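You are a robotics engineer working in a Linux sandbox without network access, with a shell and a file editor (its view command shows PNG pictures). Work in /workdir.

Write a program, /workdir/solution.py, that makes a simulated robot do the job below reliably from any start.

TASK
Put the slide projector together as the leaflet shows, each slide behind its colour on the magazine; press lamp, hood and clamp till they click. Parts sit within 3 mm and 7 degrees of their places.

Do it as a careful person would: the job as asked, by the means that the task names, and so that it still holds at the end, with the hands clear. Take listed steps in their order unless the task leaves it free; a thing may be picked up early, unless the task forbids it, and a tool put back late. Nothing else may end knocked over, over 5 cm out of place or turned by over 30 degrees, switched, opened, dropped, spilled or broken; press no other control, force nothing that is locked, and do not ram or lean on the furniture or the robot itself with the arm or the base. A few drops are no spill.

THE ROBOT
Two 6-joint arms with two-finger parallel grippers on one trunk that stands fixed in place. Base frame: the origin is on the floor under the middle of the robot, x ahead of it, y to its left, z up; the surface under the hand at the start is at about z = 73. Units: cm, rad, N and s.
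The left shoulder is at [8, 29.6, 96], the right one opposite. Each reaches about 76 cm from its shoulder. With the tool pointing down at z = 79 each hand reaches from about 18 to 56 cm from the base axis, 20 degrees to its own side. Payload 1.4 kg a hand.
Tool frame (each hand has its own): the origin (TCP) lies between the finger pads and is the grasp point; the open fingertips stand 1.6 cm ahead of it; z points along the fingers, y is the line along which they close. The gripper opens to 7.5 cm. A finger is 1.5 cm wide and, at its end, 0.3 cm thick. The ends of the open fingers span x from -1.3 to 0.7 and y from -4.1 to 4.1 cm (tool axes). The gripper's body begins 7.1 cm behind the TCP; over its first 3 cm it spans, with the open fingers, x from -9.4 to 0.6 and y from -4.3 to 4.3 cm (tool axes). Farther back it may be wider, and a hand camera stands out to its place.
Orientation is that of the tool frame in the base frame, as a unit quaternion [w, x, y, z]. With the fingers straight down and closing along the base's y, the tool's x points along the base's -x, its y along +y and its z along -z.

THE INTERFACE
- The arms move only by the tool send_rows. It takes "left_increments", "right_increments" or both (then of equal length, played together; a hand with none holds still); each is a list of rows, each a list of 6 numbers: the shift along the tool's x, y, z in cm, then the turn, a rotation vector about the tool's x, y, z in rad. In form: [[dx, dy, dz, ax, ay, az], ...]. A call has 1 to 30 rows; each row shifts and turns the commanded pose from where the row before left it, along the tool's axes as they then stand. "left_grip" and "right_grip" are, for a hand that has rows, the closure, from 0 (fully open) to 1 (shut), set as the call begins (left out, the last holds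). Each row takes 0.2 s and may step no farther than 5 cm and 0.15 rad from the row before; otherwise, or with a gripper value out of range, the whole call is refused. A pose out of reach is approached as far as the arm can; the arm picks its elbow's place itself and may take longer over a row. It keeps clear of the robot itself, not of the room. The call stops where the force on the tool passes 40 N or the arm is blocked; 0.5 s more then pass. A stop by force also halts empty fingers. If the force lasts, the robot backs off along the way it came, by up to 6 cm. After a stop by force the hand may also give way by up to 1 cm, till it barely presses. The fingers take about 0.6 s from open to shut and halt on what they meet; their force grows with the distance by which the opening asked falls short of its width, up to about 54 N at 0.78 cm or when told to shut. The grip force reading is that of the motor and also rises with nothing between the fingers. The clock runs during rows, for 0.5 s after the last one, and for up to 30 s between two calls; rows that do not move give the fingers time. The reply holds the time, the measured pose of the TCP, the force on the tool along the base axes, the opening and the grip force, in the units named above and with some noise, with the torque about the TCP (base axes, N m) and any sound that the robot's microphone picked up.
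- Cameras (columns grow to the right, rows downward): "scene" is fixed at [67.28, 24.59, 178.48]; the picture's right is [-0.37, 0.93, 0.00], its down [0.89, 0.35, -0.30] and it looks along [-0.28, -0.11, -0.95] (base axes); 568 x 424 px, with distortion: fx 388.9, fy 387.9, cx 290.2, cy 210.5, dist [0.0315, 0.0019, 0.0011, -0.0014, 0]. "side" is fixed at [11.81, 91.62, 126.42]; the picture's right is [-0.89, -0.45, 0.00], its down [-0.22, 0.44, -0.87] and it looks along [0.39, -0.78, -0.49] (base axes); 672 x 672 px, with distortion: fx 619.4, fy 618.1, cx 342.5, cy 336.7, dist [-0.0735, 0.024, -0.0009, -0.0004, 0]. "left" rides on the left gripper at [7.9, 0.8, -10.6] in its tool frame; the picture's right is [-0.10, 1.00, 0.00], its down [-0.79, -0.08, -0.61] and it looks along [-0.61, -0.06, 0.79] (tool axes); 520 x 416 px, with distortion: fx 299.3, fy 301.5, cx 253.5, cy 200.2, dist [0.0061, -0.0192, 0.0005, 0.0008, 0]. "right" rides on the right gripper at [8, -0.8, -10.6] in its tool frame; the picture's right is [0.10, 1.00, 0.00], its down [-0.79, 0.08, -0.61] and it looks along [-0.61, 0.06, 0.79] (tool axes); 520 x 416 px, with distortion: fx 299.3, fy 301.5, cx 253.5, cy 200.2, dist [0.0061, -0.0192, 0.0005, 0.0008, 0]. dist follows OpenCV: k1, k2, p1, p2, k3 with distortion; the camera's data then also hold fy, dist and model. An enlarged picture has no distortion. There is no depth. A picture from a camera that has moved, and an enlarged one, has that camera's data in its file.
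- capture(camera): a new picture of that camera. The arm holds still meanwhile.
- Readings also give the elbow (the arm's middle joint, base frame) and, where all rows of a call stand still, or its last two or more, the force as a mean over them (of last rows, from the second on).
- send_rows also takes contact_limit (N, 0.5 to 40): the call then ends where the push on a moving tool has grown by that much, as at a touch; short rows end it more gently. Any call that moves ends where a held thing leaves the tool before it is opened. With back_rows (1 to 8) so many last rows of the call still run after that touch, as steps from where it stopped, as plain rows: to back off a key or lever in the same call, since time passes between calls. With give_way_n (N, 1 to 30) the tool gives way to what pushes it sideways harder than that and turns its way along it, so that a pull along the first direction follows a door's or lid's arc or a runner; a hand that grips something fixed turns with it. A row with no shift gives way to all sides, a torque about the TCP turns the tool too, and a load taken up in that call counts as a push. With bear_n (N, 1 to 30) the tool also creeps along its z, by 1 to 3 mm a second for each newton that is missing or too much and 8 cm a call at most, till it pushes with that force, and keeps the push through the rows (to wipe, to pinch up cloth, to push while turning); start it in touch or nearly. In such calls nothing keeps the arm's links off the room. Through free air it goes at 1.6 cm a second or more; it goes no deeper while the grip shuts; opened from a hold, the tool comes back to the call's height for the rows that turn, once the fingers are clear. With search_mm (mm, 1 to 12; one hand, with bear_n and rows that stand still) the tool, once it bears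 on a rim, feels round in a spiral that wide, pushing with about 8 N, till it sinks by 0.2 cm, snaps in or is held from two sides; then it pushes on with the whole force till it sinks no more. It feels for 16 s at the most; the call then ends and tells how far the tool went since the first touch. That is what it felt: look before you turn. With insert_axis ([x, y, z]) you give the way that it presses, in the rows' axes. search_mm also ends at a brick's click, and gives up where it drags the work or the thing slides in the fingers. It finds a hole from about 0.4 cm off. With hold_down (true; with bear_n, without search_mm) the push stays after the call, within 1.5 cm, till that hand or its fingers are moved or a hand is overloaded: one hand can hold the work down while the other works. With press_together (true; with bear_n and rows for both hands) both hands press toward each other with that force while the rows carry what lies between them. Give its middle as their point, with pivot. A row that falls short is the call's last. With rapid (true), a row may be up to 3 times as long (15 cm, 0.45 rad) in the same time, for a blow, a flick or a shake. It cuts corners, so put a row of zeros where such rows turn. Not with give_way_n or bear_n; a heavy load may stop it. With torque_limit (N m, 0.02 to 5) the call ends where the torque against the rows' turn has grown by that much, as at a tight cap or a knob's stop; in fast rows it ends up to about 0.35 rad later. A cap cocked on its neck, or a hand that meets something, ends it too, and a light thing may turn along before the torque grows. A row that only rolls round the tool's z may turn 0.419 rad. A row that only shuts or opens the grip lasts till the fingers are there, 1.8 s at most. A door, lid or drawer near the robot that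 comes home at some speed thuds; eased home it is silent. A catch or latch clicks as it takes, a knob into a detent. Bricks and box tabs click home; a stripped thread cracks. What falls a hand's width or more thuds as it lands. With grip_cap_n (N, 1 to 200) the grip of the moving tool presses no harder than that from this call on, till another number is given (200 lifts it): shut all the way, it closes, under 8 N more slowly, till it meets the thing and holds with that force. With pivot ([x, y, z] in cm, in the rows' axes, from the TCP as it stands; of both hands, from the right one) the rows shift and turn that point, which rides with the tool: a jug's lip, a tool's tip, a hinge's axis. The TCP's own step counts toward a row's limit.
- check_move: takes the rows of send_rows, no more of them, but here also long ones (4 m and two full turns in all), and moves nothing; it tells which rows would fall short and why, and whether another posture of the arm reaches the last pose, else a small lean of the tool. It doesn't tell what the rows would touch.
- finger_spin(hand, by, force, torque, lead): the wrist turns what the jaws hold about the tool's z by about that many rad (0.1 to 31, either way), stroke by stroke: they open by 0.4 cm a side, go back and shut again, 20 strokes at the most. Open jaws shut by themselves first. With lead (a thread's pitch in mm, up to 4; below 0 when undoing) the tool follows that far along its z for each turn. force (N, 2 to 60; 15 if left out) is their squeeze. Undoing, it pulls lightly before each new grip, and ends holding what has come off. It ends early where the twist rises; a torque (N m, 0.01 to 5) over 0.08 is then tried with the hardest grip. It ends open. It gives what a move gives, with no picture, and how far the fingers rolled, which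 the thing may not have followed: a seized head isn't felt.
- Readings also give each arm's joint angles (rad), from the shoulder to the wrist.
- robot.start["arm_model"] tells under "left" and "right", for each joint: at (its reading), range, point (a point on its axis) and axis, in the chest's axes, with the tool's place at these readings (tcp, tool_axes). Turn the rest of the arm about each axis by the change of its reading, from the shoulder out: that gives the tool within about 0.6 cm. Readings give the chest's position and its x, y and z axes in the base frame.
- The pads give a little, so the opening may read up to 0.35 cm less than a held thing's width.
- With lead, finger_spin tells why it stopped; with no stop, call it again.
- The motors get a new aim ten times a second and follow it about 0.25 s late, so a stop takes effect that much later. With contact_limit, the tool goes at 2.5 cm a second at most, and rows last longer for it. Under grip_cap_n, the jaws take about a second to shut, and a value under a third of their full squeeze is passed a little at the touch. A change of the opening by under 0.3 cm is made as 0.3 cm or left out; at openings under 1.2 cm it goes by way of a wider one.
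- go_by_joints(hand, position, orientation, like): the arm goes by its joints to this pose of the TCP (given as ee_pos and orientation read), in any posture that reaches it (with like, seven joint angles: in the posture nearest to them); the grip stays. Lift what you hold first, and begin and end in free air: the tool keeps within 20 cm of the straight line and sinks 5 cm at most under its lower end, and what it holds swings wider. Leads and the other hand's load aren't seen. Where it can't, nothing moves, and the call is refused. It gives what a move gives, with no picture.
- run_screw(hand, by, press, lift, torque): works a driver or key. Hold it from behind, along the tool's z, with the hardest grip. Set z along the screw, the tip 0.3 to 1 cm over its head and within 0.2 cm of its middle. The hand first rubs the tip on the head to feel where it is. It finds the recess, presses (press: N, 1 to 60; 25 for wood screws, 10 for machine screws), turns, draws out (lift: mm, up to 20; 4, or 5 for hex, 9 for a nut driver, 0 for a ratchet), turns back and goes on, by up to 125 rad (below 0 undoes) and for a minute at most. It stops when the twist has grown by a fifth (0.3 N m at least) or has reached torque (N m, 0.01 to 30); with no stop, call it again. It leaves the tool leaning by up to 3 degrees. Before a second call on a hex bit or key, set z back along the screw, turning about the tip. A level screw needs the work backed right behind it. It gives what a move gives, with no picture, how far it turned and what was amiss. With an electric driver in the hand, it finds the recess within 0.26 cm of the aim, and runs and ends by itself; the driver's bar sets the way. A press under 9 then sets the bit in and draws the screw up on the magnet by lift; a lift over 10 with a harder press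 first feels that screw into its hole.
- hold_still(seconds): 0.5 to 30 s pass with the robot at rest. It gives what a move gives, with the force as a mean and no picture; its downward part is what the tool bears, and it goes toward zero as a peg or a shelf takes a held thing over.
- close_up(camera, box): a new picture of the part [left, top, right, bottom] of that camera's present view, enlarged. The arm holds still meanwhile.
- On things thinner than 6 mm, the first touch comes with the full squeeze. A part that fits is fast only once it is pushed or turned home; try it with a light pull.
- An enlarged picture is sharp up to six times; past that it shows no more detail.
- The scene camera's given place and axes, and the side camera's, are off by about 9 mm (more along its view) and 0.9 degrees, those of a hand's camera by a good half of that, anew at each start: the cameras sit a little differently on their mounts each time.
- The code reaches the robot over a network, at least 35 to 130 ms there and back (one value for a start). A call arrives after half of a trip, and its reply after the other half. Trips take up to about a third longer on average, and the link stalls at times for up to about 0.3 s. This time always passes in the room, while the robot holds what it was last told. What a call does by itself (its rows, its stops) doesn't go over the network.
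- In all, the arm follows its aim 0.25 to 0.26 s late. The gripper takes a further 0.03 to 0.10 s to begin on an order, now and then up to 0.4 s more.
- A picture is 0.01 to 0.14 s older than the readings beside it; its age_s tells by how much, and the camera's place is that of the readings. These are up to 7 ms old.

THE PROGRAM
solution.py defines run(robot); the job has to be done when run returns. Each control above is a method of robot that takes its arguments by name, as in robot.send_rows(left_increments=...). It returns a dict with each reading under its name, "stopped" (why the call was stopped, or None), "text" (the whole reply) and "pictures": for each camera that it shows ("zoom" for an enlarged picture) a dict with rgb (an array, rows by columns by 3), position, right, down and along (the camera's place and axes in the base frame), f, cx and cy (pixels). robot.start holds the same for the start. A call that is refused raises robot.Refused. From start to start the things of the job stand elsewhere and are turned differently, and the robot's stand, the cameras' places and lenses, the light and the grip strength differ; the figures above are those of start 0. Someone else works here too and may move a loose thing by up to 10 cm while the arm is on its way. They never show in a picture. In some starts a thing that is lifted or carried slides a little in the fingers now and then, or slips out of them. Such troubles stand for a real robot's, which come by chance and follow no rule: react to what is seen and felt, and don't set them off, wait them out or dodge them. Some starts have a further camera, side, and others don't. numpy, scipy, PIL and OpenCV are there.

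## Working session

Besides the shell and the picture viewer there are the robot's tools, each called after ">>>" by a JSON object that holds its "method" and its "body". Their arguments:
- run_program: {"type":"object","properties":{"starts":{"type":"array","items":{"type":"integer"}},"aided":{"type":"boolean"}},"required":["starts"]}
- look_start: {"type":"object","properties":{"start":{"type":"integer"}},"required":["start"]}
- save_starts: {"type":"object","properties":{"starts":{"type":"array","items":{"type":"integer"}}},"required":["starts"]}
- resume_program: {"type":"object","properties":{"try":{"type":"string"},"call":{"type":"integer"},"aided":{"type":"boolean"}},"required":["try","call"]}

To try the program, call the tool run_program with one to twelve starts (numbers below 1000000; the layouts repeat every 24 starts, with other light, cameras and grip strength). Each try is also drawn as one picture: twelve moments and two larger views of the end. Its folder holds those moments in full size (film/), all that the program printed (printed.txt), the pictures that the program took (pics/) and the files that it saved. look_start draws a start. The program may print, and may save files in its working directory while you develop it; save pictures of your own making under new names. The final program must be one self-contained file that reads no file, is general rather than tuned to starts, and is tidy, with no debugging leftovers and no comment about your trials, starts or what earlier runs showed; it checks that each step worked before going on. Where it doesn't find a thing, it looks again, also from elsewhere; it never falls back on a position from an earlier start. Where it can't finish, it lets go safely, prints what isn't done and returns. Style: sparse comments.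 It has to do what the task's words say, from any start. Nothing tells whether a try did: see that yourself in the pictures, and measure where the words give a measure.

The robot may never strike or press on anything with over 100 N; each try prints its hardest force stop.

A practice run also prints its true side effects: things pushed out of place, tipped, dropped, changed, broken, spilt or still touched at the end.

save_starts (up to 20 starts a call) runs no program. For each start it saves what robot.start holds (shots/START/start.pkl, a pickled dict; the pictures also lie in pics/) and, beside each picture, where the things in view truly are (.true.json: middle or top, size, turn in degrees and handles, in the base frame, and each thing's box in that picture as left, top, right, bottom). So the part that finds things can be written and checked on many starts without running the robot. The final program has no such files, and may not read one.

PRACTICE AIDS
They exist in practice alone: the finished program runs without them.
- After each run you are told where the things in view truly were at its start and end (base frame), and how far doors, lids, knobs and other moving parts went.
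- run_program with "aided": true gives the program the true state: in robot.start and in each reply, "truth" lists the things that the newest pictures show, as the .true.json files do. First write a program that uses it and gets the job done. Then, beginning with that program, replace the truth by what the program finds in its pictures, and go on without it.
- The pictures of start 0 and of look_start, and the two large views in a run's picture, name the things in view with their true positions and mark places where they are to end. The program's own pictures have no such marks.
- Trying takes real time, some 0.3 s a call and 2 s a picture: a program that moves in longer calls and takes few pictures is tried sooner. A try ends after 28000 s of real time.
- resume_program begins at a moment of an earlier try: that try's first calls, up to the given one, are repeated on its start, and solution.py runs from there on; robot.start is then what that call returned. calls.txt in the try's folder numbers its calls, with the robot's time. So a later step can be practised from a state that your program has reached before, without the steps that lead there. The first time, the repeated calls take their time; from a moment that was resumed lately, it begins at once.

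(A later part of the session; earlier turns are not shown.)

```bash
cd /workdir && cat src/see.py src/find.py
```

```text
import cv2
from numpy.lib.stride_tricks import sliding_window_view
from scipy.optimize import linear_sum_assignment

TONE = np.log(np.array(list(COLOURS.values())) + 25.0)
VAGUE = np.isin(list(COLOURS), ('unknown', 'glass', 'steel'))


def moved(T, delta):
    """T shifted by delta[:3] and turned about its own origin by delta[3:], both in the base's axes."""
    return frame(rot(delta[3:]) @ T[:3, :3], T[:3, 3] + delta[:3])


def sample(image, uv):
    flat = uv.reshape(-1, 2).astype(np.float32)
    flat = np.concatenate([flat, np.zeros((512 - len(flat) % 512, 2), np.float32)]).reshape(-1, 512, 2)
    out = cv2.remap(image, flat[..., 0], flat[..., 1], cv2.INTER_LINEAR, borderMode=cv2.BORDER_REPLICATE)
    return out.reshape(-1, *image.shape[2:])[:uv.size // 2].reshape(*uv.shape[:-1], *image.shape[2:])


class View:
    """An undistorted picture with the pose of its camera."""

    def __init__(self, picture, pose):
        self.rgb, self.pose = picture['rgb'], pose
        self.f, self.c = float(picture['f']), np.array([picture['cx'], picture['cy']], float)
        self.size = np.array(self.rgb.shape[1::-1])
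        self.log = np.log(cv2.GaussianBlur(self.rgb.astype(np.float32), (0, 0), 0.8) + 25)

    @property
    def eye(self):
        return self.pose[:3, 3]

    def depth(self, P):
        return (P - self.eye) @ self.pose[:3, 2]

    def project(self, P):
        Q = (P - self.eye) @ self.pose[:3, :3]
        return Q[..., :2] / np.maximum(Q[..., 2:], 1e-3) * self.f + self.c

    def rays(self, uv):
        return unit(np.concatenate([(uv - self.c) / self.f, np.ones(uv.shape[:-1] + (1,))], -1)) @ self.pose[:3, :3].T

    def on_level(self, uv, z):
        rays = self.rays(np.asarray(uv, float))
        return self.eye + rays * (z - self.eye[2]) / np.minimum(rays[..., 2:], -1e-3)

    def holds(self, uv, margin=3):
        return ((uv >= margin) & (uv <= self.size - 1 - margin)).all(-1)

    def slopes(self, cell):
        soft = cv2.GaussianBlur(self.log, (0, 0), 0.45 * cell)
        return [cv2.Sobel(soft, -1, x, 1 - x, scale=cell / 16) for x in (1, 0)]

    def cast(self, uv, scene):
        return cast(self.eye, self.rays(uv), scene)


class Edges:
    """Points along the edges of a model that a view should show, with the step in colour expected at each."""

    def __init__(self, view, model, T, others=(), spacing=6.0, limit=900, gap=1.5):
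        eye = apply(inv(T), view.eye)
        f1, f2 = ((eye - model.a) * model.n1).sum(1) > 0, ((eye - model.a) * model.n2).sum(1) > 0
        A, B = apply(T, model.a), apply(T, model.b)
        index = np.flatnonzero(((f1 != f2) | (model.crease & f1)) & (view.depth(A) > 1) & (view.depth(B) > 1))
        length = np.minimum(np.linalg.norm(view.project(A[index]) - view.project(B[index]), axis=1), 2000)
        ends = np.cumsum(length)
        at = np.arange(spacing / 2, ends[-1] if len(ends) else 0, spacing)
        k = np.searchsorted(ends, at)
        index, part = index[k], 1 - (ends[k] - at) / length[k]
        P = A[index] + (B - A)[index] * part[:, None]
        keep = np.flatnonzero(view.holds(view.project(P), 5))
        keep = keep[np.linspace(0, len(keep) - 1, min(len(keep), 2 * limit)).astype(int)]
        self.index, self.part, self.model = index[keep], part[keep], model
        P, uv, normal = self.place(view, T)
        n = len(P)
        reach, which, solid, paint, facing = [x.reshape(2, n, *x.shape[1:]) for x in view.cast(np.concatenate([uv - gap * normal, uv + gap * normal]), [(model, T), *others])]
        distance = np.linalg.norm(P - view.eye, axis=1)
        slack = 0.03 + 8 * gap * distance / view.f
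        own = (which == 0) & (solid == model.owner[self.index]) & (np.abs(reach - distance) < slack)
        seen = own.any(0) & (reach > distance - slack).all(0)
        tone = TONE[paint] + 0.22 * (facing[..., 2:] - 1)
        step = tone[1] - tone[0]
        size = np.linalg.norm(step, axis=1) / np.sqrt(3)
        vague = VAGUE[paint].any(0)
        same = (paint[0] == paint[1]) & ~vague
        seen &= ~(same & ((facing[0] * facing[1]).sum(1) > 0.9))
        self.weight = np.where(same, 0.4, np.where(vague, 0.7, 1.0))
        self.step = np.where((~vague & ~same & (size > 0.2))[:, None], step / (3 * size[:, None] ** 2 + 1e-9) ** 0.5, 0).astype(np.float32)
        self.paint, self.own = paint.T, own.T
        keep = np.flatnonzero(seen)
        self.select(keep[np.linspace(0, len(keep) - 1, min(len(keep), limit)).astype(int)])

    def select(self, keep):
        for name in ('index', 'part', 'weight', 'step', 'paint', 'own'):
            setattr(self, name, getattr(self, name)[keep])

    def place(self, view, T, model=None):
        model = model or self.model
        A, B = model.a[self.index], model.b[self.index]
        P = apply(T, A + (B - A) * self.part[:, None])
        uv = view.project(P)
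        t = view.project(P + 0.01 * unit(B - A) @ T[:3, :3].T) - uv
        return P, uv, unit(np.column_stack([-t[:, 1], t[:, 0]]) + 1e-12)

    def profiles(self, view, uv, normal, reach):
        """How much each place along the normals, out to reach pixels, looks like the expected edge (0 to 1)."""
        offsets = np.arange(-reach - 1, reach + 2)[None, :, None] * normal[:, None]
        along = 2.0 * np.column_stack([normal[:, 1], -normal[:, 0]])[:, None]
        left, middle, right = [sample(view.log, uv[:, None] + offsets + s * along) for s in (-1, 0, 1)]
        mean = (left + middle + right) / 3
        found = strength((mean[:, 2:] - mean[:, :-2]) / 2, (right - left)[:, 1:-1] / 4, self.step[:, None])
        return found * view.holds(uv[:, None] + offsets[:, 1:-1], 1)


def strength(across, along, step):
    """How much a slope of colour looks like an edge with the given step; a step of zero stands for any."""
    dot = lambda a, b: np.einsum('...c,...c->...', a, b)
    g = np.where(step.any(-1), dot(across, step), np.sqrt(dot(across, across))) - 0.6 * np.sqrt(dot(along, along)) - 0.004
    g = np.maximum(g, 0)
    return g / (g + 0.05)


def jacobian(view, P, normal, pivot):
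    """Pixels that the points move along the given picture directions for a small motion (shift, turn about pivot)."""
    Q = (P - view.eye) @ view.pose[:3, :3]
    g = np.column_stack([normal, -(normal * Q[:, :2]).sum(1) / Q[:, 2]]) * (view.f / Q[:, 2:]) @ view.pose[:3, :3].T
    return np.hstack([g, np.cross(P - pivot, g)])


def peaks(profile, count=3):
    """Sub-pixel places and heights of the highest peaks of each profile."""
    a, b, c = profile[:, :-2], profile[:, 1:-1], profile[:, 2:]
    height = np.where((b >= a) & (b > c), b, 0)
    place = np.arange(b.shape[1]) - (b.shape[1] - 1) / 2 + np.clip(0.5 * (a - c) / np.minimum(a - 2 * b + c, -1e-6), -0.5, 0.5)
    best = np.argsort(-height, 1)[:, :count]
    return np.take_along_axis(place, best, 1), np.take_along_axis(height, best, 1)


def nearest(place, height, predicted, width):
    match = height * np.exp(-0.5 * ((place - predicted[:, None]) / width) ** 2)
    k = match.argmax(1)[:, None]
    return np.take_along_axis(place, k, 1)[:, 0], np.take_along_axis(match, k, 1)[:, 0]


def spread(shift_cm, turn_deg):
    """A diagonal covariance from standard deviations of position and of rotation."""
    return np.diag(np.concatenate([np.broadcast_to(shift_cm, 3), np.radians(np.broadcast_to(turn_deg, 3))]) ** 2)


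def draw_from(cov, count):
    values, vectors = np.linalg.eigh(cov)
    return np.random.default_rng(1).standard_normal((count, 6)) * np.sqrt(np.maximum(values, 0)) @ vectors.T


def guesses(view, edges, T, cov, count=6):
    """Likely motions of a model: turns and scales drawn from cov, each tried at every shift in the picture."""
    some = np.linspace(0, len(edges.index) - 1, min(len(edges.index), 160)).astype(int)
    P, uv, normal = [x[some] for x in edges.place(view, T)]
    J = np.stack([jacobian(view, P, np.tile(e, (len(P), 1)), T[:3, 3]) for e in np.eye(2)], 1)
    mean = J.mean(0)
    across = mean @ cov @ mean.T
    gain = cov @ mean.T @ np.linalg.inv(across)
    rest = draw_from(cov - gain @ mean @ cov, 120) * np.linspace(0, 1.3, 120)[:, None] ** 0.5
    warp = np.einsum('nij,rj->rni', J, rest)
    sigma = np.sqrt(across.diagonal().max())
    cell = float(np.clip(max(sigma / 14, np.sqrt((warp ** 2).mean()) / 2.5), 2, 7))
    half, margin = int(min(2.8 * sigma, 220) / cell) + 1, int(min(np.abs(warp).max() / cell + 1, 12))
    warp = np.clip(np.rint(warp / cell).astype(int), -margin, margin) + margin
    grid = cell * np.stack(np.meshgrid(*[np.arange(-half - margin, half + margin + 1)] * 2), -1).astype(np.float32)
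    slopes = view.slopes(cell)
    score = np.zeros((len(rest), 2 * half + 1, 2 * half + 1), np.float32)
    for i, k in enumerate(some):
        at = (uv[i] + grid @ (J[i] @ gain).T).astype(np.float32)
        gx, gy = [cv2.remap(g, at, None, cv2.INTER_NEAREST) for g in slopes]
        nx, ny = normal[i].astype(np.float32)
        response = strength(nx * gx + ny * gy, ny * gx - nx * gy, edges.step[k])
        response = cv2.GaussianBlur(response, (3, 3), 0.7) - 0.7 * cv2.blur(response, (9, 9))
        score += sliding_window_view(response * float(edges.weight[k]), score.shape[1:])[warp[:, i, 1], warp[:, i, 0]]
    shifts = grid[margin:-margin, margin:-margin]
    top = score.max(0) - 0.004 * edges.weight[some].sum() * ((shifts @ np.linalg.inv(across)) * shifts).sum(-1)
    rows, columns = np.nonzero(top == cv2.dilate(top, np.ones((3, 3))))
    order = np.argsort(-top[rows, columns])[:count]
    return [gain @ shifts[r, c] + rest[score[:, r, c].argmax()] for r, c in zip(rows[order], columns[order])], cell


class Fit:
    """A pose, the share of its edges that the picture bears out, and what the picture alone tells about it."""

    def __init__(self, pose, support=0.0, count=0, info=np.zeros((6, 6)), pull=np.zeros(6), cost=0.0):
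        self.pose, self.support, self.count, self.info, self.pull, self.cost = pose, support, count, info, pull, cost
        self.merit, self.colour = support - 0.004 * cost, 0.0
        self.good = count >= 25 and support > 0.39 + 6 / count and cost < 30
        self.fair = self.good or (count >= 25 and support > 0.31 + 5 / count and cost < 8)


def difference(T, start):
    return np.concatenate([T[:3, 3] - start[:3, 3], rotvec(T[:3, :3] @ start[:3, :3].T)])


def settle(view, edges, now, T, prior, width):
    """One robust step from the pose now toward the nearest edges, narrowing as it goes."""
    P, uv, normal = edges.place(view, now)
    J, offset, delta = jacobian(view, P, normal, now[:3, 3]), difference(now, T), np.zeros(6)
    place, height = peaks(edges.profiles(view, uv, normal, int(2.5 * width) + 1), 4)
    weight = edges.weight * min(0.5, 60 / edges.weight.sum())
    for width in np.geomspace(width, 1.0, 7):
        found, trust = nearest(place, height, J @ delta, width)
        w = weight * trust / width
        info = (J.T * w) @ J
        delta = np.linalg.solve(info + prior, (J.T * w) @ found - prior @ offset)
    support = edges.weight @ nearest(place, height, J @ delta, 1.3)[1] / edges.weight.sum()
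    pull = prior @ (offset + delta)
    return Fit(moved(now, delta), support, len(J), info, pull, pull @ (offset + delta))


def fit(view, model, T, cov, others=(), riders=(), start=None, spacing=4.0):
    """Pose of a model from its edges in a view, given a guess T and that guess's covariance."""
    prior, start = np.linalg.inv(cov), T if start is None else start
    edges_at = lambda P: Edges(view, model, P, [*others, *((m, P @ local) for m, local in riders)], spacing)
    edges = edges_at(start)
    if len(edges.index) < 12:
        return Fit(T)
    deltas, cell = guesses(view, edges, start, cov)
    found = [settle(view, edges, moved(start, delta), T, prior, 1.3 * cell) for delta in [np.zeros(6), *deltas]]
    found = sorted(found, key=lambda f: -f.merit)[:3]
    best = max((settle(view, edges, f.pose, T, prior, 3.0) for f in found), key=lambda f: f.merit)
    for _ in range(3):
        edges, before = edges_at(best.pose), best.pose
        if len(edges.index) < 12:
            return Fit(T)
        best = settle(view, edges, before, T, prior, 2.2)
        if np.abs(edges.place(view, best.pose)[1] - edges.place(view, before)[1]).max() < 1.0:
            break
    return best


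def stitch(wide, tiles):
    """One picture made of enlarged parts of a fixed camera's view, with the plain picture filling the gaps."""
    f, size = tiles[0]['f'], np.array(tiles[0]['rgb'].shape[1::-1])
    centres = np.array([[t['cx'], t['cy']] for t in tiles])
    c = centres.max(0)
    shape = tuple((c - centres.min(0) + size).astype(int).tolist())
    own = np.array([[wide['f'], 0, wide['cx']], [0, wide.get('fy', wide['f']), wide['cy']], [0, 0, 1]])
    maps = cv2.initUndistortRectifyMap(own, np.array(wide.get('dist', np.zeros(5))), None, np.array([[f, 0, c[0]], [0, f, c[1]], [0, 0, 1]]), shape, cv2.CV_32FC1)
    rgb = cv2.remap(wide['rgb'], *maps, cv2.INTER_LINEAR, borderMode=cv2.BORDER_REPLICATE)
    plain = rgb.copy()
    for tile, centre in zip(tiles, centres):
        k = f / tile['f']
        A = np.column_stack([k * np.eye(2), c - k * centre])
        same = cv2.warpAffine(plain, A, tuple(size.tolist()), flags=cv2.WARP_INVERSE_MAP, borderMode=cv2.BORDER_REPLICATE)
        gain = np.median((same[::4, ::4] + 0.5) / (tile['rgb'][::4, ::4] + 0.5), axis=(0, 1))
        cv2.warpAffine(np.clip(tile['rgb'] * gain, 0, 255).astype(np.uint8), A, shape, rgb, cv2.INTER_LINEAR, cv2.BORDER_TRANSPARENT)
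    return dict(rgb=rgb, f=f, cx=c[0], cy=c[1])


def shades(rgb):
    """Lightness and two hue coordinates of colours."""
    x = np.log(np.asarray(rgb, np.float32) + 10)
    return np.stack([x.mean(-1), x[..., 0] - x[..., 1], x[..., 2] - x[..., 1]], -1)


SHADES = shades(list(COLOURS.values()))
VIVID = ('brass', 'scarlet', 'filter', 'red', 'orange', 'yellow', 'green', 'blue', 'purple')
PALE = ('china', 'cream', 'bulb', 'paper', 'white')
SHADOW_TINT = np.array([0.1, -0.15], np.float32)
HUE_WIDTHS = {'dark': 0.1, 'wood': 0.05, 'steel': 0.05, 'bulb': 0.05, 'white': 0.05, 'paper': 0.05}


def likeness(seen, name):
    """How well colours (as shades) agree with a paint, from 0 to 1, allowing for shadow."""
    shade = SHADES[PAINTS[name]]
    d, hue = seen - shade, shade[1:]
    off = d[..., 1:] - ((0.05, -0.04) if name == 'dark' else np.clip(-d[..., :1], 0, 0.6) * SHADOW_TINT * (name not in ('table', 'wood')))
    off = off + np.clip(-(off @ hue) / (hue @ hue), -0.1, 0.3 if name in VIVID else 0.2)[..., None] * hue
    width = 0.07 if name in VIVID else HUE_WIDTHS.get(name, 0.03)
    light = np.where(d[..., 0] > 0, d[..., 0] / (0.25 if name == 'dark' else 0.45), d[..., 0] / (0.45 if name in PALE else 0.7))
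    return np.exp(-0.5 * ((off ** 2).sum(-1) / width ** 2 + light ** 4))


def headings(ways, step=12):
    """Each way of resting (axis and angle of its tilt, and the turn that repeats it) at every heading."""
    return [rot(EZ, np.radians(a)) @ rot(axis, np.radians(tilt)) for axis, tilt, period in ways for a in np.arange(0, period, step)]


PLATE_RESTS = headings([(EY, 0, 180), (EY, 90, 90), (EY, 45, 360)])
RESTS = {
    'projector': headings([(EY, 0, 360)]), 'board': headings([(EY, 0, 180)]),
    'leaflet': [rot(EZ, a) for a in np.radians(np.arange(-24, 25, 6))],
    'hood': headings([(EY, 0, 360), (EX, 90, 360), (EX, -90, 360)]), 'magazine': headings([(EY, 0, 360), (EX, 90, 360), (EX, -90, 360)]),
    'lens': headings([(EY, 0, 360), (EY, 25, 360), (EY, -25, 360), (EY, 90, 1), (EY, -90, 1)]),
    'clamp': headings([(EY, 90, 360), (EY, 0, 180), (EY, 180, 180), (EX, 90, 360)]), 'lamp': headings([(EY, 90, 360), (EY, 0, 1)]),
    'mirror': headings([(EY, 0, 360), (EY, 90, 90), (EY, -90, 90)]),
    'condenser': PLATE_RESTS, 'filter': PLATE_RESTS, **{c: headings([(EY, 0, 180), (EY, 90, 180), (EY, 45, 360)]) for c in LABELS}}


class Survey:
    """Finds things in a view by their colours, with the table's green as the measure of the light."""

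    def __init__(self, view):
        self.view = view
        seen = shades(cv2.GaussianBlur(view.rgb.astype(np.float32), (0, 0), 0.7))
        few, table = seen[::5, ::5].reshape(-1, 3), SHADES[PAINTS['table']]
        green = few[(few[:, 1] < 0.5 * table[1]) & (few[:, 2] - few[:, 1] < 0.3)]
        self.seen = seen + table - (np.median(green, 0) if len(green) > 200 else table)
        self.matches, self.evidences = {}, {}
        self.ground = np.maximum(self.match('table'), self.match('wood'))
        self.taken = np.zeros(seen.shape[:2], np.uint8)
        self.rays = view.rays(np.stack(np.meshgrid(*[np.linspace(0.5, n - 1.5, n // 2) for n in view.size]), -1))
        bare = cv2.morphologyEx(np.uint8(self.match('table') > 0.4), cv2.MORPH_OPEN, np.ones((5, 5)))
        count, labels, stats, _ = cv2.connectedComponentsWithStats(bare)
        large = 1 + np.flatnonzero(stats[1:, cv2.CC_STAT_AREA] > 0.02 * stats[1:, cv2.CC_STAT_AREA].max(initial=0))
        self.outline = cv2.convexHull(cv2.findNonZero(np.uint8(np.isin(labels, large))))[:, 0] if count > 1 else np.zeros((1, 2), np.int32)
        self.table = cv2.fillConvexPoly(np.zeros_like(self.taken), self.outline, 1)

    def match(self, name):
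        if name not in self.matches:
            self.matches[name] = likeness(self.seen, name)
        return self.matches[name]

    def evidence(self, paint):
        """For each pixel, from -1 to 1: how much it speaks for this paint against the bare table or a tray."""
        if paint not in self.evidences:
            name = list(COLOURS)[paint]
            match, ground, other = self.match(name), self.ground, 0.3
            if name in ('wood', 'beige', 'paper'):
                ground, other = np.maximum(self.match('table'), self.match('wood') - match), 0.3 * (name == 'beige')
            found = match * (1 - ground) - (1 - match) * (other + (1 - other) * ground) * (0.5 if name == 'steel' else 1)
            self.evidences[paint] = found if name in VIVID else np.where(self.table, found, np.float32(0 if name == 'paper' else -0.4))
        return self.evidences[paint]

    def take(self, model, T, but=-1):
        """Sets aside what a known thing covers, but for one of its solids."""
        _, which, solid, _, _ = cast(self.view.eye, self.rays.reshape(-1, 3), [(model, T)])
        covered = np.uint8((which == 0) & (solid != but)).reshape(self.rays.shape[:2])
        self.taken |= cv2.dilate(cv2.resize(covered, self.taken.shape[::-1], interpolation=cv2.INTER_NEAREST), np.ones((3, 3)))

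    def agreement(self, model, T, others=()):
        """Mean evidence over what the view shows of a model."""
        view, uv = self.view, self.view.project(apply(T, model.points))
        lo, hi = np.clip(uv.min(0), 0, view.size - 1).astype(int), np.clip(uv.max(0), 0, view.size - 1).astype(int)
        step = 1 + int(np.sqrt((hi - lo).prod()) / 70)
        uv = np.mgrid[lo[0]:hi[0] + 1:step, lo[1]:hi[1] + 1:step].reshape(2, -1).T
        _, which, _, paint, _ = view.cast(uv, [(model, T), *others])
        own = (which == 0) & (paint > PAINTS['glass'])
        total = sum(self.evidence(k)[uv[own & (paint == k), 1], uv[own & (paint == k), 0]].sum() for k in np.unique(paint[own]))
        return total / max(own.sum(), 10)

    def sites(self, model, radius, count, allowed):
        """Places where the model's paints gather, on a picture shrunk to some pixels per radius."""
        k = min(1.0, 10 / radius)
        shrink = lambda image: cv2.resize(np.float32(image), None, fx=k, fy=k, interpolation=cv2.INTER_AREA)
        free, heat = 1 - shrink(self.taken), 0
        for paint, share in model.shares.items():
            near = cv2.GaussianBlur(shrink(np.maximum(self.evidence(paint), 0)) * free, (0, 0), 0.45 * radius * k)
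            heat = heat + np.sqrt(share * np.maximum(near, 0))
        rows, columns = np.nonzero((heat == cv2.dilate(heat, np.ones((7, 7)))) & (heat > 0.08))
        uv = (np.column_stack([columns, rows])[np.argsort(-heat[rows, columns])] + 0.5) / k
        return [p for p in uv if allowed(self.view.on_level(p, TOP))][:count]

    def placings(self, kind, level, allowed, count):
        """Rough poses from matching the painted outline of each way of resting around the likely sites."""
        view, model = self.view, MODELS[kind]
        radius = model.radius * view.f / np.linalg.norm(view.on_level(view.size / 2, TOP) - view.eye)
        k = min(1.0, 24 / radius)
        maps = {paint: cv2.resize(np.float32(np.where(self.taken, -0.1, self.evidence(paint))), None, fx=k, fy=k, interpolation=cv2.INTER_AREA)
                for paint in model.shares}
        tries = []
        for n, site in enumerate(self.sites(model, radius, count, allowed)):
            base = level(view.on_level(site, TOP + 1))
            half = int(1.1 * k * model.radius * view.f / view.depth(view.on_level(site, base + model.radius / 2))) + 1
            reach, middle = int(0.8 * half), np.rint((site + 0.5) * k - 0.5)
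            grid = (np.stack(np.meshgrid(*[np.arange(-half, half + 1)] * 2), -1) + middle + 0.5) / k - 0.5
            corner = np.float32(np.column_stack([np.eye(2), half + reach - middle]))
            crops = {paint: cv2.warpAffine(image, corner, (2 * (half + reach) + 1,) * 2, flags=cv2.INTER_NEAREST) for paint, image in maps.items()}
            for R in RESTS[kind]:
                height = base - ((model.points - model.centre) @ R[2]).min()
                place = lambda uv: frame(R, view.on_level(uv, height) - R @ model.centre)
                paints = view.cast(grid.reshape(-1, 2), [(model, place(grid[half, half]))])[3].reshape(grid.shape[:2])
                score = sum(cv2.matchTemplate(crops[paint], np.float32(paints == paint), cv2.TM_CCORR) for paint in crops)
                _, top, _, at = cv2.minMaxLoc(score)
                tries.append((top, n, place(grid[half, half] + (np.array(at) - reach) / k)))
        chosen, marks = [], model.points[::3]
        for top, n, T in sorted(tries, key=lambda t: -t[0]):
            like = any(np.abs(apply(T, marks) - apply(other, marks)).max() < 0.45 * model.radius for _, other in chosen)
            if top > 0 and not like and sum(m == n for m, _ in chosen) < 3:
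                chosen.append((n, T))
        return [T for _, T in chosen[:3 * count]]

    def check(self, kind, T, cov, scene):
        result = fit(self.view, MODELS[kind], T, cov, scene, spacing=2.5)
        result.colour = self.agreement(MODELS[kind], result.pose, scene)
        result.merit = (result.merit + 0.5 * result.colour) * result.count / (result.count + 20)
        return result

    def find(self, kind, scene, level=lambda P: TOP, allowed=lambda P: True, count=3):
        """The best fit among the likely places of a thing."""
        model, found = MODELS[kind], [Fit(np.eye(4))]
        for T in self.placings(kind, level, allowed, count):
            lever, (height, tilt) = carry(apply(T, model.centre), T[:3, 3]), (0.3, 5) if model.radius < 10 else (1.0, 0.7)
            found.append(self.check(kind, T, lever @ spread([0.2 + 0.04 * model.radius] * 2 + [height], [tilt, tilt, 7]) @ lever.T, scene))
        return max(found, key=lambda f: f.merit)
```

```bash
cd /workdir && cat src/debug.py build.sh brief.sh tr.sh replay.py; cat src/models.py
```

```text
# ---- development only ----
import pickle, time, traceback
np.set_printoptions(precision=2, suppress=True, linewidth=200)

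_print, OUT, TAIL = print, open('trace.txt', 'w'), []
def print(*a, **k):
    _print(*a, **k, file=OUT, flush=True)
    text = ' '.join(map(str, a))
    if not text.startswith(' ') and text: TAIL.append(text[-200:].replace('\n', ' | '))

class Logged:
    def __init__(self, robot):
        self.robot, self.start, self.Refused, self.n, self.last = robot, robot.start, robot.Refused, 0, robot.start
        self.add('start', {}, robot.start)
    def add(self, name, args, r):
        d = {k: v for k, v in r.items() if k != 'pictures'}
        d['pictures'] = {c: {k: v for k, v in p.items() if k != 'rgb'} for c, p in r.get('pictures', {}).items()}
        if not REPLAY:
            with open('log.pkl', 'ab') as f:
                pickle.dump((name, args, d), f)
    def __getattr__(self, name):
        def call(**k):
            self.n += 1
            r = getattr(self.robot, name)(**k)
            self.add(name, k, r); self.last = r if 'clock' in r else self.last
            if name == 'send_rows':
                h = 'left' if 'left_increments' in k else 'right'
                extra = [l[:230] for l in r['text'].split('\n') if not l.startswith(('left_', 'right_', 'clock', 'chest', 'left joints allow', 'right joints allow'))]
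                print(f"    #{self.n} t={r['clock']} {h[0]} n={len(k[h + '_increments'])} {r[h + '_ee_pos']} F{r[h + '_wrist_force']} op={r[h + '_opening']}/{r[h + '_grasp_force']}", r['stopped'] or '', *extra)
            return r
        return call

def traced(cls, name, show, after=None):
    plain = getattr(cls, name)
    def wrapper(self, *a, **k):
        text = show(self, *a, **k)
        if text: print(text)
        out = plain(self, *a, **k)
        if after: print(after(self, out, *a, **k))
        return out
    setattr(cls, name, wrapper)

_confirm = World.confirm
def confirm(self, view, camera, thing, suspect=False):
    before, rel = thing.local, inv(camera.pose) @ thing.pose
    r = _confirm(self, view, camera, thing, suspect)
    d = difference(inv(camera.pose) @ thing.pose, rel)
    print(f"{'  *' if suspect else '   '}{thing.name[:9]}{'' if r.good else '?' if r.fair else '!!'} {r.support:.2f}/{r.count}/c{r.cost:.0f} d={np.linalg.norm(d[:3]):.2f},{np.degrees(np.linalg.norm(d[3:])):.1f}", end='\n' if suspect else ';')
    return r
World.confirm = confirm
def note_view(self, view):
    if not REPLAY:
        with open('views.pkl', 'ab') as f:
            pickle.dump((LOG.n, view.pose, {n: t.pose for n, t in self.things.items()}, [(a.pose, a.opening) for a in self.arms]), f)
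_observe = World.observe
def observe(self, view, camera, focus=None):
    print(f'    @{LOG.n} {camera.parent.side[0] if camera.parent else "top"}', end='')
    r = _observe(self, view, camera, focus)
    if not focus: print()
    note_view(self, view)
    return r
World.observe = observe
_stock = World.take_stock
def take_stock(self, survey, fitted=()):
    before = {n: t.centre for n, t in self.things.items()}
    print(f'  stock @{LOG.n}')
    _stock(self, survey, fitted)
    note_view(self, survey.view)
    if not REPLAY: cv2.imwrite(f'stock{LOG.n}.jpg', survey.view.rgb[:, :, ::-1]); pickle.dump((survey.view.f, survey.view.c), open(f'stock{LOG.n}.pkl', 'wb'))
    news = [f'{n}{t.centre.round(1)}' for n, t in self.things.items() if before and (n not in before or np.linalg.norm(before[n] - t.centre) > 1)]
    print(('' if before else ' ') + 'found', *news, 'missing', [n for n in (*SEATS, *LABELS, 'projector', 'slide tray', 'optics tray', 'leaflet') if n not in self.things])
World.take_stock = take_stock
def shown(plan):
    def wrapper(world, thing, *a):
        t = time.process_time(); m = plan(world, thing, *a)
        tilt = lambda st: np.degrees(np.arccos(-st.tool(m.a, m.g)[0][2, 2])) if hasattr(st, 'best') and np.isfinite(m.cost) else 0
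        k = m.first.best[m.a, m.g] if hasattr(m.first, 'best') else 0
        print(f"  {plan.__name__} {'LR'[m.a]} g={m.g} w={m.first.grasps.widths[m.g]:.2f} cost={m.cost:.2f} skew={np.degrees(m.first.skews[k]):.0f} tilts {tilt(m.first):.0f}>{tilt(m.second):.0f}", '' if not a or m.second is a[0] else f'via {m.second.poses[0][:3, 3]} up {m.second.poses[0][2, :3]}', f'{time.process_time() - t:.1f}s')
        return m
    return wrapper
plan_pick, plan_place, plan_haul = map(shown, (plan_pick, plan_place, plan_haul))
for _n in ('approach', 'close_on', 'open_and_leave', 'post_witness', 'set_in', 'search', 'finish'):
    traced(Job, _n, lambda self, *a, _n=_n, **k: f'  {_n} (call {LOG.n})')
traced(Job, 'press', lambda self, *a: '  press', lambda self, out, t, c: f'  clicked {out}' if out else f'no click {t.name}')
traced(Job, 'in_seat', lambda self, *a: '', lambda self, out, t, p: f'  in_seat {out} {self.misfit(t)} {(inv(self.world[self.seats[t.name].holder].pose) @ t.pose)[:3, 3]}')
traced(Job, 'read_labels', lambda self: '  labels', lambda self, out: f'  labels {list(self.seats)[9:]}')
traced(Job, 'fit_part', lambda self, name: f' == {name} (call {LOG.n}, t={LOG.last["clock"]})')
_feel = Body.feel
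def feel(self, arm, T):
    _feel(self, arm, T)
    if self.load(arm): print('    feel left', (arm.pose - T)[:3, 3])
Body.feel = feel
_bear = Body.bear
def bear(self, arm, T, force):
    _bear(self, arm, T, force)
    print('    bear', (arm.pose - T)[:3, 3])
Body.bear = bear

_run, REPLAY = run, False
def run(robot):
    global LOG
    LOG = Logged(robot)
    try:
        _run(LOG)
    except Exception:
        print(traceback.format_exc())
    print(f'cpu {time.process_time():.0f} calls {LOG.n}')
    OUT.close()
    _print(*TAIL[:-3][:8], *TAIL[-3:], sep='\n')
#!/bin/bash
# build.sh [dev|final] [extra file]
cd /workdir
cat src/kin.py src/shape.py src/models.py src/see.py src/find.py src/world.py src/plan.py src/act.py src/job.py > build.py
[ "$1" != final ] && cat src/debug.py $2 >> build.py
python -c "import ast;ast.parse(open('/workdir/build.py').read())" && cp build.py solution.py && wc -l solution.py
#!/bin/bash
# brief.sh RUN [from-regex]
awk "/${2:-.}/{f=1} f" runs/$1/trace.txt | grep -v '^    ' | grep -v '^  \(approach\|close_on\|set_in\|post_w\|open_and\|\*\|press\|in_seat False \[ *[0-9][0-9]\|stock\)' | awk '{k=$1 $2 $3; if (k!=p) print; p=k}' | cut -c1-170
#!/bin/bash
# tr.sh RUN 'from-regex' lines [width] : detailed trace from a line on
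awk "/$2/{f=1} f" runs/$1/trace.txt | head -$3 | cut -c1-${4:-200}
# replay(run, n, current=False): runs the run's own solution.py (or the current build) on its recorded replies, stops before call n+1; returns (namespace, job)
import sys, os, glob, pickle, tempfile
from dev import loadlog, loadpic
import numpy as np
class Stop(BaseException): pass
class Replay:
    class Refused(Exception): pass
    def __init__(self, run, n):
        self.L, self.n, self.i = loadlog(run), n, 0
        files = sorted((f for f in glob.glob(run + '/pics/*.png') if not os.path.basename(f).startswith('000_')), key=lambda f: int(os.path.basename(f).split('_')[0]))
        self.files = dict(zip([i for i, x in enumerate(self.L) if x[0] in ('capture', 'close_up')], files))
        self.start = self.L[0][2]
        for c, p in self.start['pictures'].items(): p['rgb'] = loadpic(f'{run}/pics/000_{c}')['rgb']
    def __getattr__(self, name):
        def call(**k):
            self.i += 1
            if self.i > self.n or self.i >= len(self.L): raise Stop()
            n, a, r = self.L[self.i]
            if n != name: print('DIVERGED at', self.i, n, name); raise Stop()
            for p in r['pictures'].values(): p['rgb'] = loadpic(self.files[self.i])['rgb']
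            return r
        return call
def replay(run, n, current=False, patch=None):
    run = os.path.abspath(run); src = open('/workdir/build.py' if current else run + '/solution.py').read()
    os.makedirs('/tmp/rp', exist_ok=True); here = os.getcwd(); os.chdir('/tmp/rp')
    ns = {'__name__': 'sol'}; exec(compile(src, 'sol', 'exec'), ns); ns['REPLAY'] = True
    if patch: patch(ns)
    ns['LOG'] = ns['Logged'](Replay(run, n)); job = ns['Job'](ns['LOG'])
    try: job.assemble()
    except Stop: pass
    except (ns['Stuck'], ns['Trouble']) as e: print('ended', e)
    finally: os.chdir(here)
    return ns, job


COLOURS = {
    'unknown': (100, 100, 100), 'glass': (100, 100, 100), 'table': (62, 78, 66), 'wood': (134, 110, 75),
    'deck': (93, 97, 97), 'dark': (47, 47, 45), 'finger': (56, 55, 52), 'china': (178, 174, 157),
    'cream': (151, 146, 125), 'beige': (129, 116, 87), 'steel': (134, 133, 123), 'brass': (133, 105, 44),
    'bulb': (141, 138, 124), 'scarlet': (133, 63, 54), 'filter': (70, 109, 74), 'paper': (194, 188, 168),
    'red': (143, 64, 53), 'orange': (174, 105, 57), 'yellow': (175, 149, 61), 'green': (70, 105, 68),
    'blue': (59, 78, 115), 'purple': (89, 64, 105), 'white': (172, 168, 154)}
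PAINTS = {name: k for k, name in enumerate(COLOURS)}
LABELS = ('red', 'orange', 'yellow', 'green', 'blue', 'purple', 'white')
SIGNS = (-1, 1)
DECK, AXIS_Y, AXIS_Z, BOARD = 3.0, 4.0, 6.3, 0.8
SLOTS = {'mirror': (-11.0, 0.38), 'rear': (-5.0, 0.48), 'filter': (-2.8, 0.28), 'front': (-0.6, 0.48)}
SOCKET_X, HOOD_X, GATE_X, CRADLE_X, WELL = -8.1, -5.7, 2.6, 8.4, (1.0, -4.8)
OPTICS_HOLDERS = ((-7.5, 0.38), (-2.5, 0.48), (2.5, 0.48), (7.5, 0.28))
SLIDE_HOLDERS = tuple((3.0 * k, 0.23) for k in range(-3, 4))
SLIDE_SLOTS = 1.5 * np.arange(-3, 4)
HOLDER_Y, RING, LENS_REST, LENS_OFFSET = -10.5, (5.0, -0.5), (-4.55, 9.52), 0.58


def slot(x, y, half, foot, top, paint, cut):
    out = []
    for s in SIGNS:
        inner = y + s * 2.58
        out.append(bevelled(x - half - 0.26, x + half + 0.26, inner, inner + s * 0.26, foot, top, 0.2, (0, 0, cut, 0), paint))
        out += [bevelled(x + t * half, x + t * (half + 0.26), y + s * 2.15, inner, foot, top, 0.2, (cut, 0, 0, 0), paint) for t in SIGNS]
    return out


def cradle(x, y, foot, bed, top, paint):
    out = [box(x + t * 1.28, x + t * 2.11, y - 1.96, y + 1.96, foot, bed, paint) for t in SIGNS]
    return out + [bevelled(x + t * 1.28, x + t * 2.11, y + s * 1.96, y + s * 2.71, foot, top, 0.22, (0.19, 0.19, 0.17, 0), paint)
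                  for s in SIGNS for t in SIGNS]


def fence(x, y, a, b, top, paint):
    out = [bevelled(x + s * a, x + s * (a + 0.4), y - b - 0.4, y + b + 0.4, DECK, top, 0.24, (0.22, 0, 0, 0), paint) for s in SIGNS]
    return out + [bevelled(x - a, x + a, y + s * b, y + s * (b + 0.4), DECK, top, 0.24, (0, 0, 0.22, 0), paint) for s in SIGNS]


def disc(radius, level, paint, axis=2, centre=(0, 0), height=0.01):
    return lathe([(level, radius), (level + height, radius)], paint, axis, centre)


def projector_model():
    y = AXIS_Y
    out = [rounded(-13.5, 13.5, -8.8, 8.8, 0, DECK, 1.2, 0.25, 'deck', steps=6)]
    for x, half in SLOTS.values():
        out += [box(x - half, x + half, y - 2.58, y + 2.58, DECK, 3.8, 'dark'), *slot(x, y, half, DECK, 5.8, 'dark', 0.11)]
    out += [disc(1.41, DECK, 'china', 2, (SOCKET_X, y), 1.4), disc(0.95, 4.4, 'glass', 2, (SOCKET_X, y))]
    for y0, y1, z0, z1 in ((-3.2, 3.2, DECK, 4.5), (-3.2, 3.2, 8.1, 9.6), (-3.2, -1.8, 4.5, 8.1), (1.8, 3.2, 4.5, 8.1)):
        out.append(rounded(GATE_X - 0.4, GATE_X + 0.4, y + y0, y + y1, z0, z1, 0.12, 0.12, 'dark'))
    out += cradle(CRADLE_X, y, DECK, 4.4, 6.5, 'deck')
    out += [box(CRADLE_X - 1.28, CRADLE_X + 1.28, y + s * 1.96, y + s * 2.71, DECK, 5.3, 'deck') for s in SIGNS]
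    out += fence(HOOD_X, y, 6.67, 3.77, 3.6, 'deck') + fence(*WELL, 5.72, 2.9, 3.7, 'dark')
    return Model(out + [disc(0.22, DECK, 'steel', 2, (s * 12.4, v), 0.05) for s in SIGNS for v in (-7.7, -1.43)])


def magazine_model():
    a, b, inner_a, inner_b, floor = 5.66, 2.835, 5.34, 2.535, 0.375
    out = [box(-inner_a, inner_a, -inner_b, inner_b, 0, floor, 'beige')]
    for s in SIGNS:
        out.append(box(s * inner_a, s * a, -b, b, 0, 2.6, 'beige'))
        out.append(bevelled(-inner_a, inner_a, s * inner_b, s * b, 0, 2.6, 0.15, (0, 0, 0.13, 0), 'beige'))
        for k in range(8):
            x0, x1 = max(1.5 * (k - 4) + 0.2, -inner_a), min(1.5 * (k - 3) - 0.2, inner_a)
            out.append(bevelled(x0, x1, s * 1.93, s * inner_b, floor, 2.57, 0.22, (0.22 * (k > 0), 0.22 * (k < 7), 0, 0), 'beige'))
    out.append(rounded(a - 0.2, a + 1.53, -0.98, 0.98, 1.36, 2.34, 0.15, 0.15, 'dark'))
    return Model(out + [box(x - 0.6, x + 0.6, -b - 0.01, -b, 0.89, 2.3, 'unknown') for x in SLIDE_SLOTS])


def lens_model():
    return Model([disc(2.145, -3.85, 'dark', 0, height=1.1), disc(1.91, -2.75, 'steel', 0, height=4.41),
                  disc(2.17, 1.7, 'dark', 0, height=2.15), disc(2.21, 2.46, 'scarlet', 0, height=0.31)])


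def hood_model():
    vents = [box(x - 0.114, x + 0.114, s * 3.69, s * 3.7, 2.32, 5.33, 'dark') for s in SIGNS for x in -5.12 + 0.702 * np.arange(9)]
    return Model([box(-6.6, 6.6, -3.69, 3.69, 0, 6.8, 'cream'), rounded(-4.72, 2.86, -1.45, 1.45, 6.8, 8.56, 0.17, 0.17, 'dark', foot=False),
                  disc(1.89, 6.6, 'glass', 0, (0, 3.3)), *vents])


def lamp_model():
    return Model([lathe([(0, 0.63), (0.15, 0.8), (1.69, 0.8)], 'brass'),
                  lathe([(1.69, 0.82), (2.08, 1.1), (5.02, 1.1)], 'bulb', edges='outline'),
                  lathe([(5.02, 1.09), (5.34, 1.09), (5.66, 0.92), (6.0, 0.66)], 'dark', edges='outline'), disc(1.092, 5.02, 'dark')])


def clamp_model():
    legs = [bevelled(-1.23, 1.23, s * 1.99, s * 2.69, 3.13, 0, 0.3, (0.18, 0.18, 0.2, 0), 'scarlet') for s in SIGNS]
    return Model([rounded(-1.23, 1.23, -2.69, 2.69, 3.13, 3.77, 0.04, 0.12, 'scarlet', foot=False), *legs])


def plate_model(half, paint, *windows):
    return Model([box(-half, half, -2.5, 2.5, -2.5, 2.5, paint), *windows])


def tray_model(holders):
    out = [prism(rectangle(-10.74, 10.74, -15, 15, 1.0, 6), 0, BOARD, 'wood')]
    for x, half in holders:
        out += slot(x, HOLDER_Y, half, BOARD, 2.15, 'wood', 0.01)
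    if holders is OPTICS_HOLDERS:
        return Model(out + [disc(1.45, BOARD, 'wood', 2, RING, 1.3), disc(0.95, 2.1, 'glass', 2, RING)])
    return Model(out + (cradle(*LENS_REST, BOARD, 1.4, 3.3, 'wood') if holders else []))


FINGER = ((1.41, -0.51, -0.03, 0.26), (-1.09, -2.94, 0.1, 0.69), (-2.82, -4.33, 0.19, 1.36), (-4.32, -6.23, 0.27, 2.2), (-6.3, -9.4, 0.37, 2.4))


@lru_cache(64)
def finger_model(opening):
    out = [box(-9.4, 0.75, -max(opening / 2 + 2.4, 4.3), max(opening / 2 + 2.4, 4.3), -10, -6.2, 'finger', 'none'),
           lathe([(-30, 4.2), (-10, 3.6)], 'finger', 2, (-4.4, 0), 'none'), box(-1, 10.2, -2, 2, -14, -11, 'finger', 'none')]
    for s in SIGNS:
        rings = [[(x, s * (opening / 2 + y), z) for x, y in ((0.69, inner), (back, inner), (back, outer), (0.69, outer))] for z, back, inner, outer in FINGER]
        out += [Solid(rings[k:k + 2], 'finger', 'outline' if k < 3 else 'none') for k in range(4)]
    return Model(out)


BULGE = lathe([(-0.75, 0.3), (-0.64, 1.2), (-0.4, 1.9), (0.4, 1.9), (0.64, 1.2), (0.75, 0.3)], 'glass', 0)
BEAM = Model([box(8, 16.4, -50, 50, 79, 86.5, 'unknown', 'none')])
MODELS = {
    'projector': projector_model(), 'magazine': magazine_model(), 'lens': lens_model(), 'hood': hood_model(),
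    'lamp': lamp_model(), 'clamp': clamp_model(), 'condenser': plate_model(0.39, 'dark', BULGE),
    'mirror': plate_model(0.3, 'steel', disc(2.06, -0.31, 'dark', 0), disc(2.06, 0.3, 'glass', 0)),
    'filter': plate_model(0.2, 'filter', disc(2.06, -0.21, 'glass', 0, height=0.42)),
    'board': tray_model(()), 'optics tray': tray_model(OPTICS_HOLDERS), 'slide tray': tray_model(SLIDE_HOLDERS),
    'leaflet': Model([prism(np.array([[0, 0], [15.3, 0], [15.2, 26.7]]), -21.1, 21.1, 'paper', 1)]),
    **{c: plate_model(0.15, c, box(-0.16, 0.16, -1.75, 1.75, -1.16, 1.16, 'glass')) for c in LABELS}}
```

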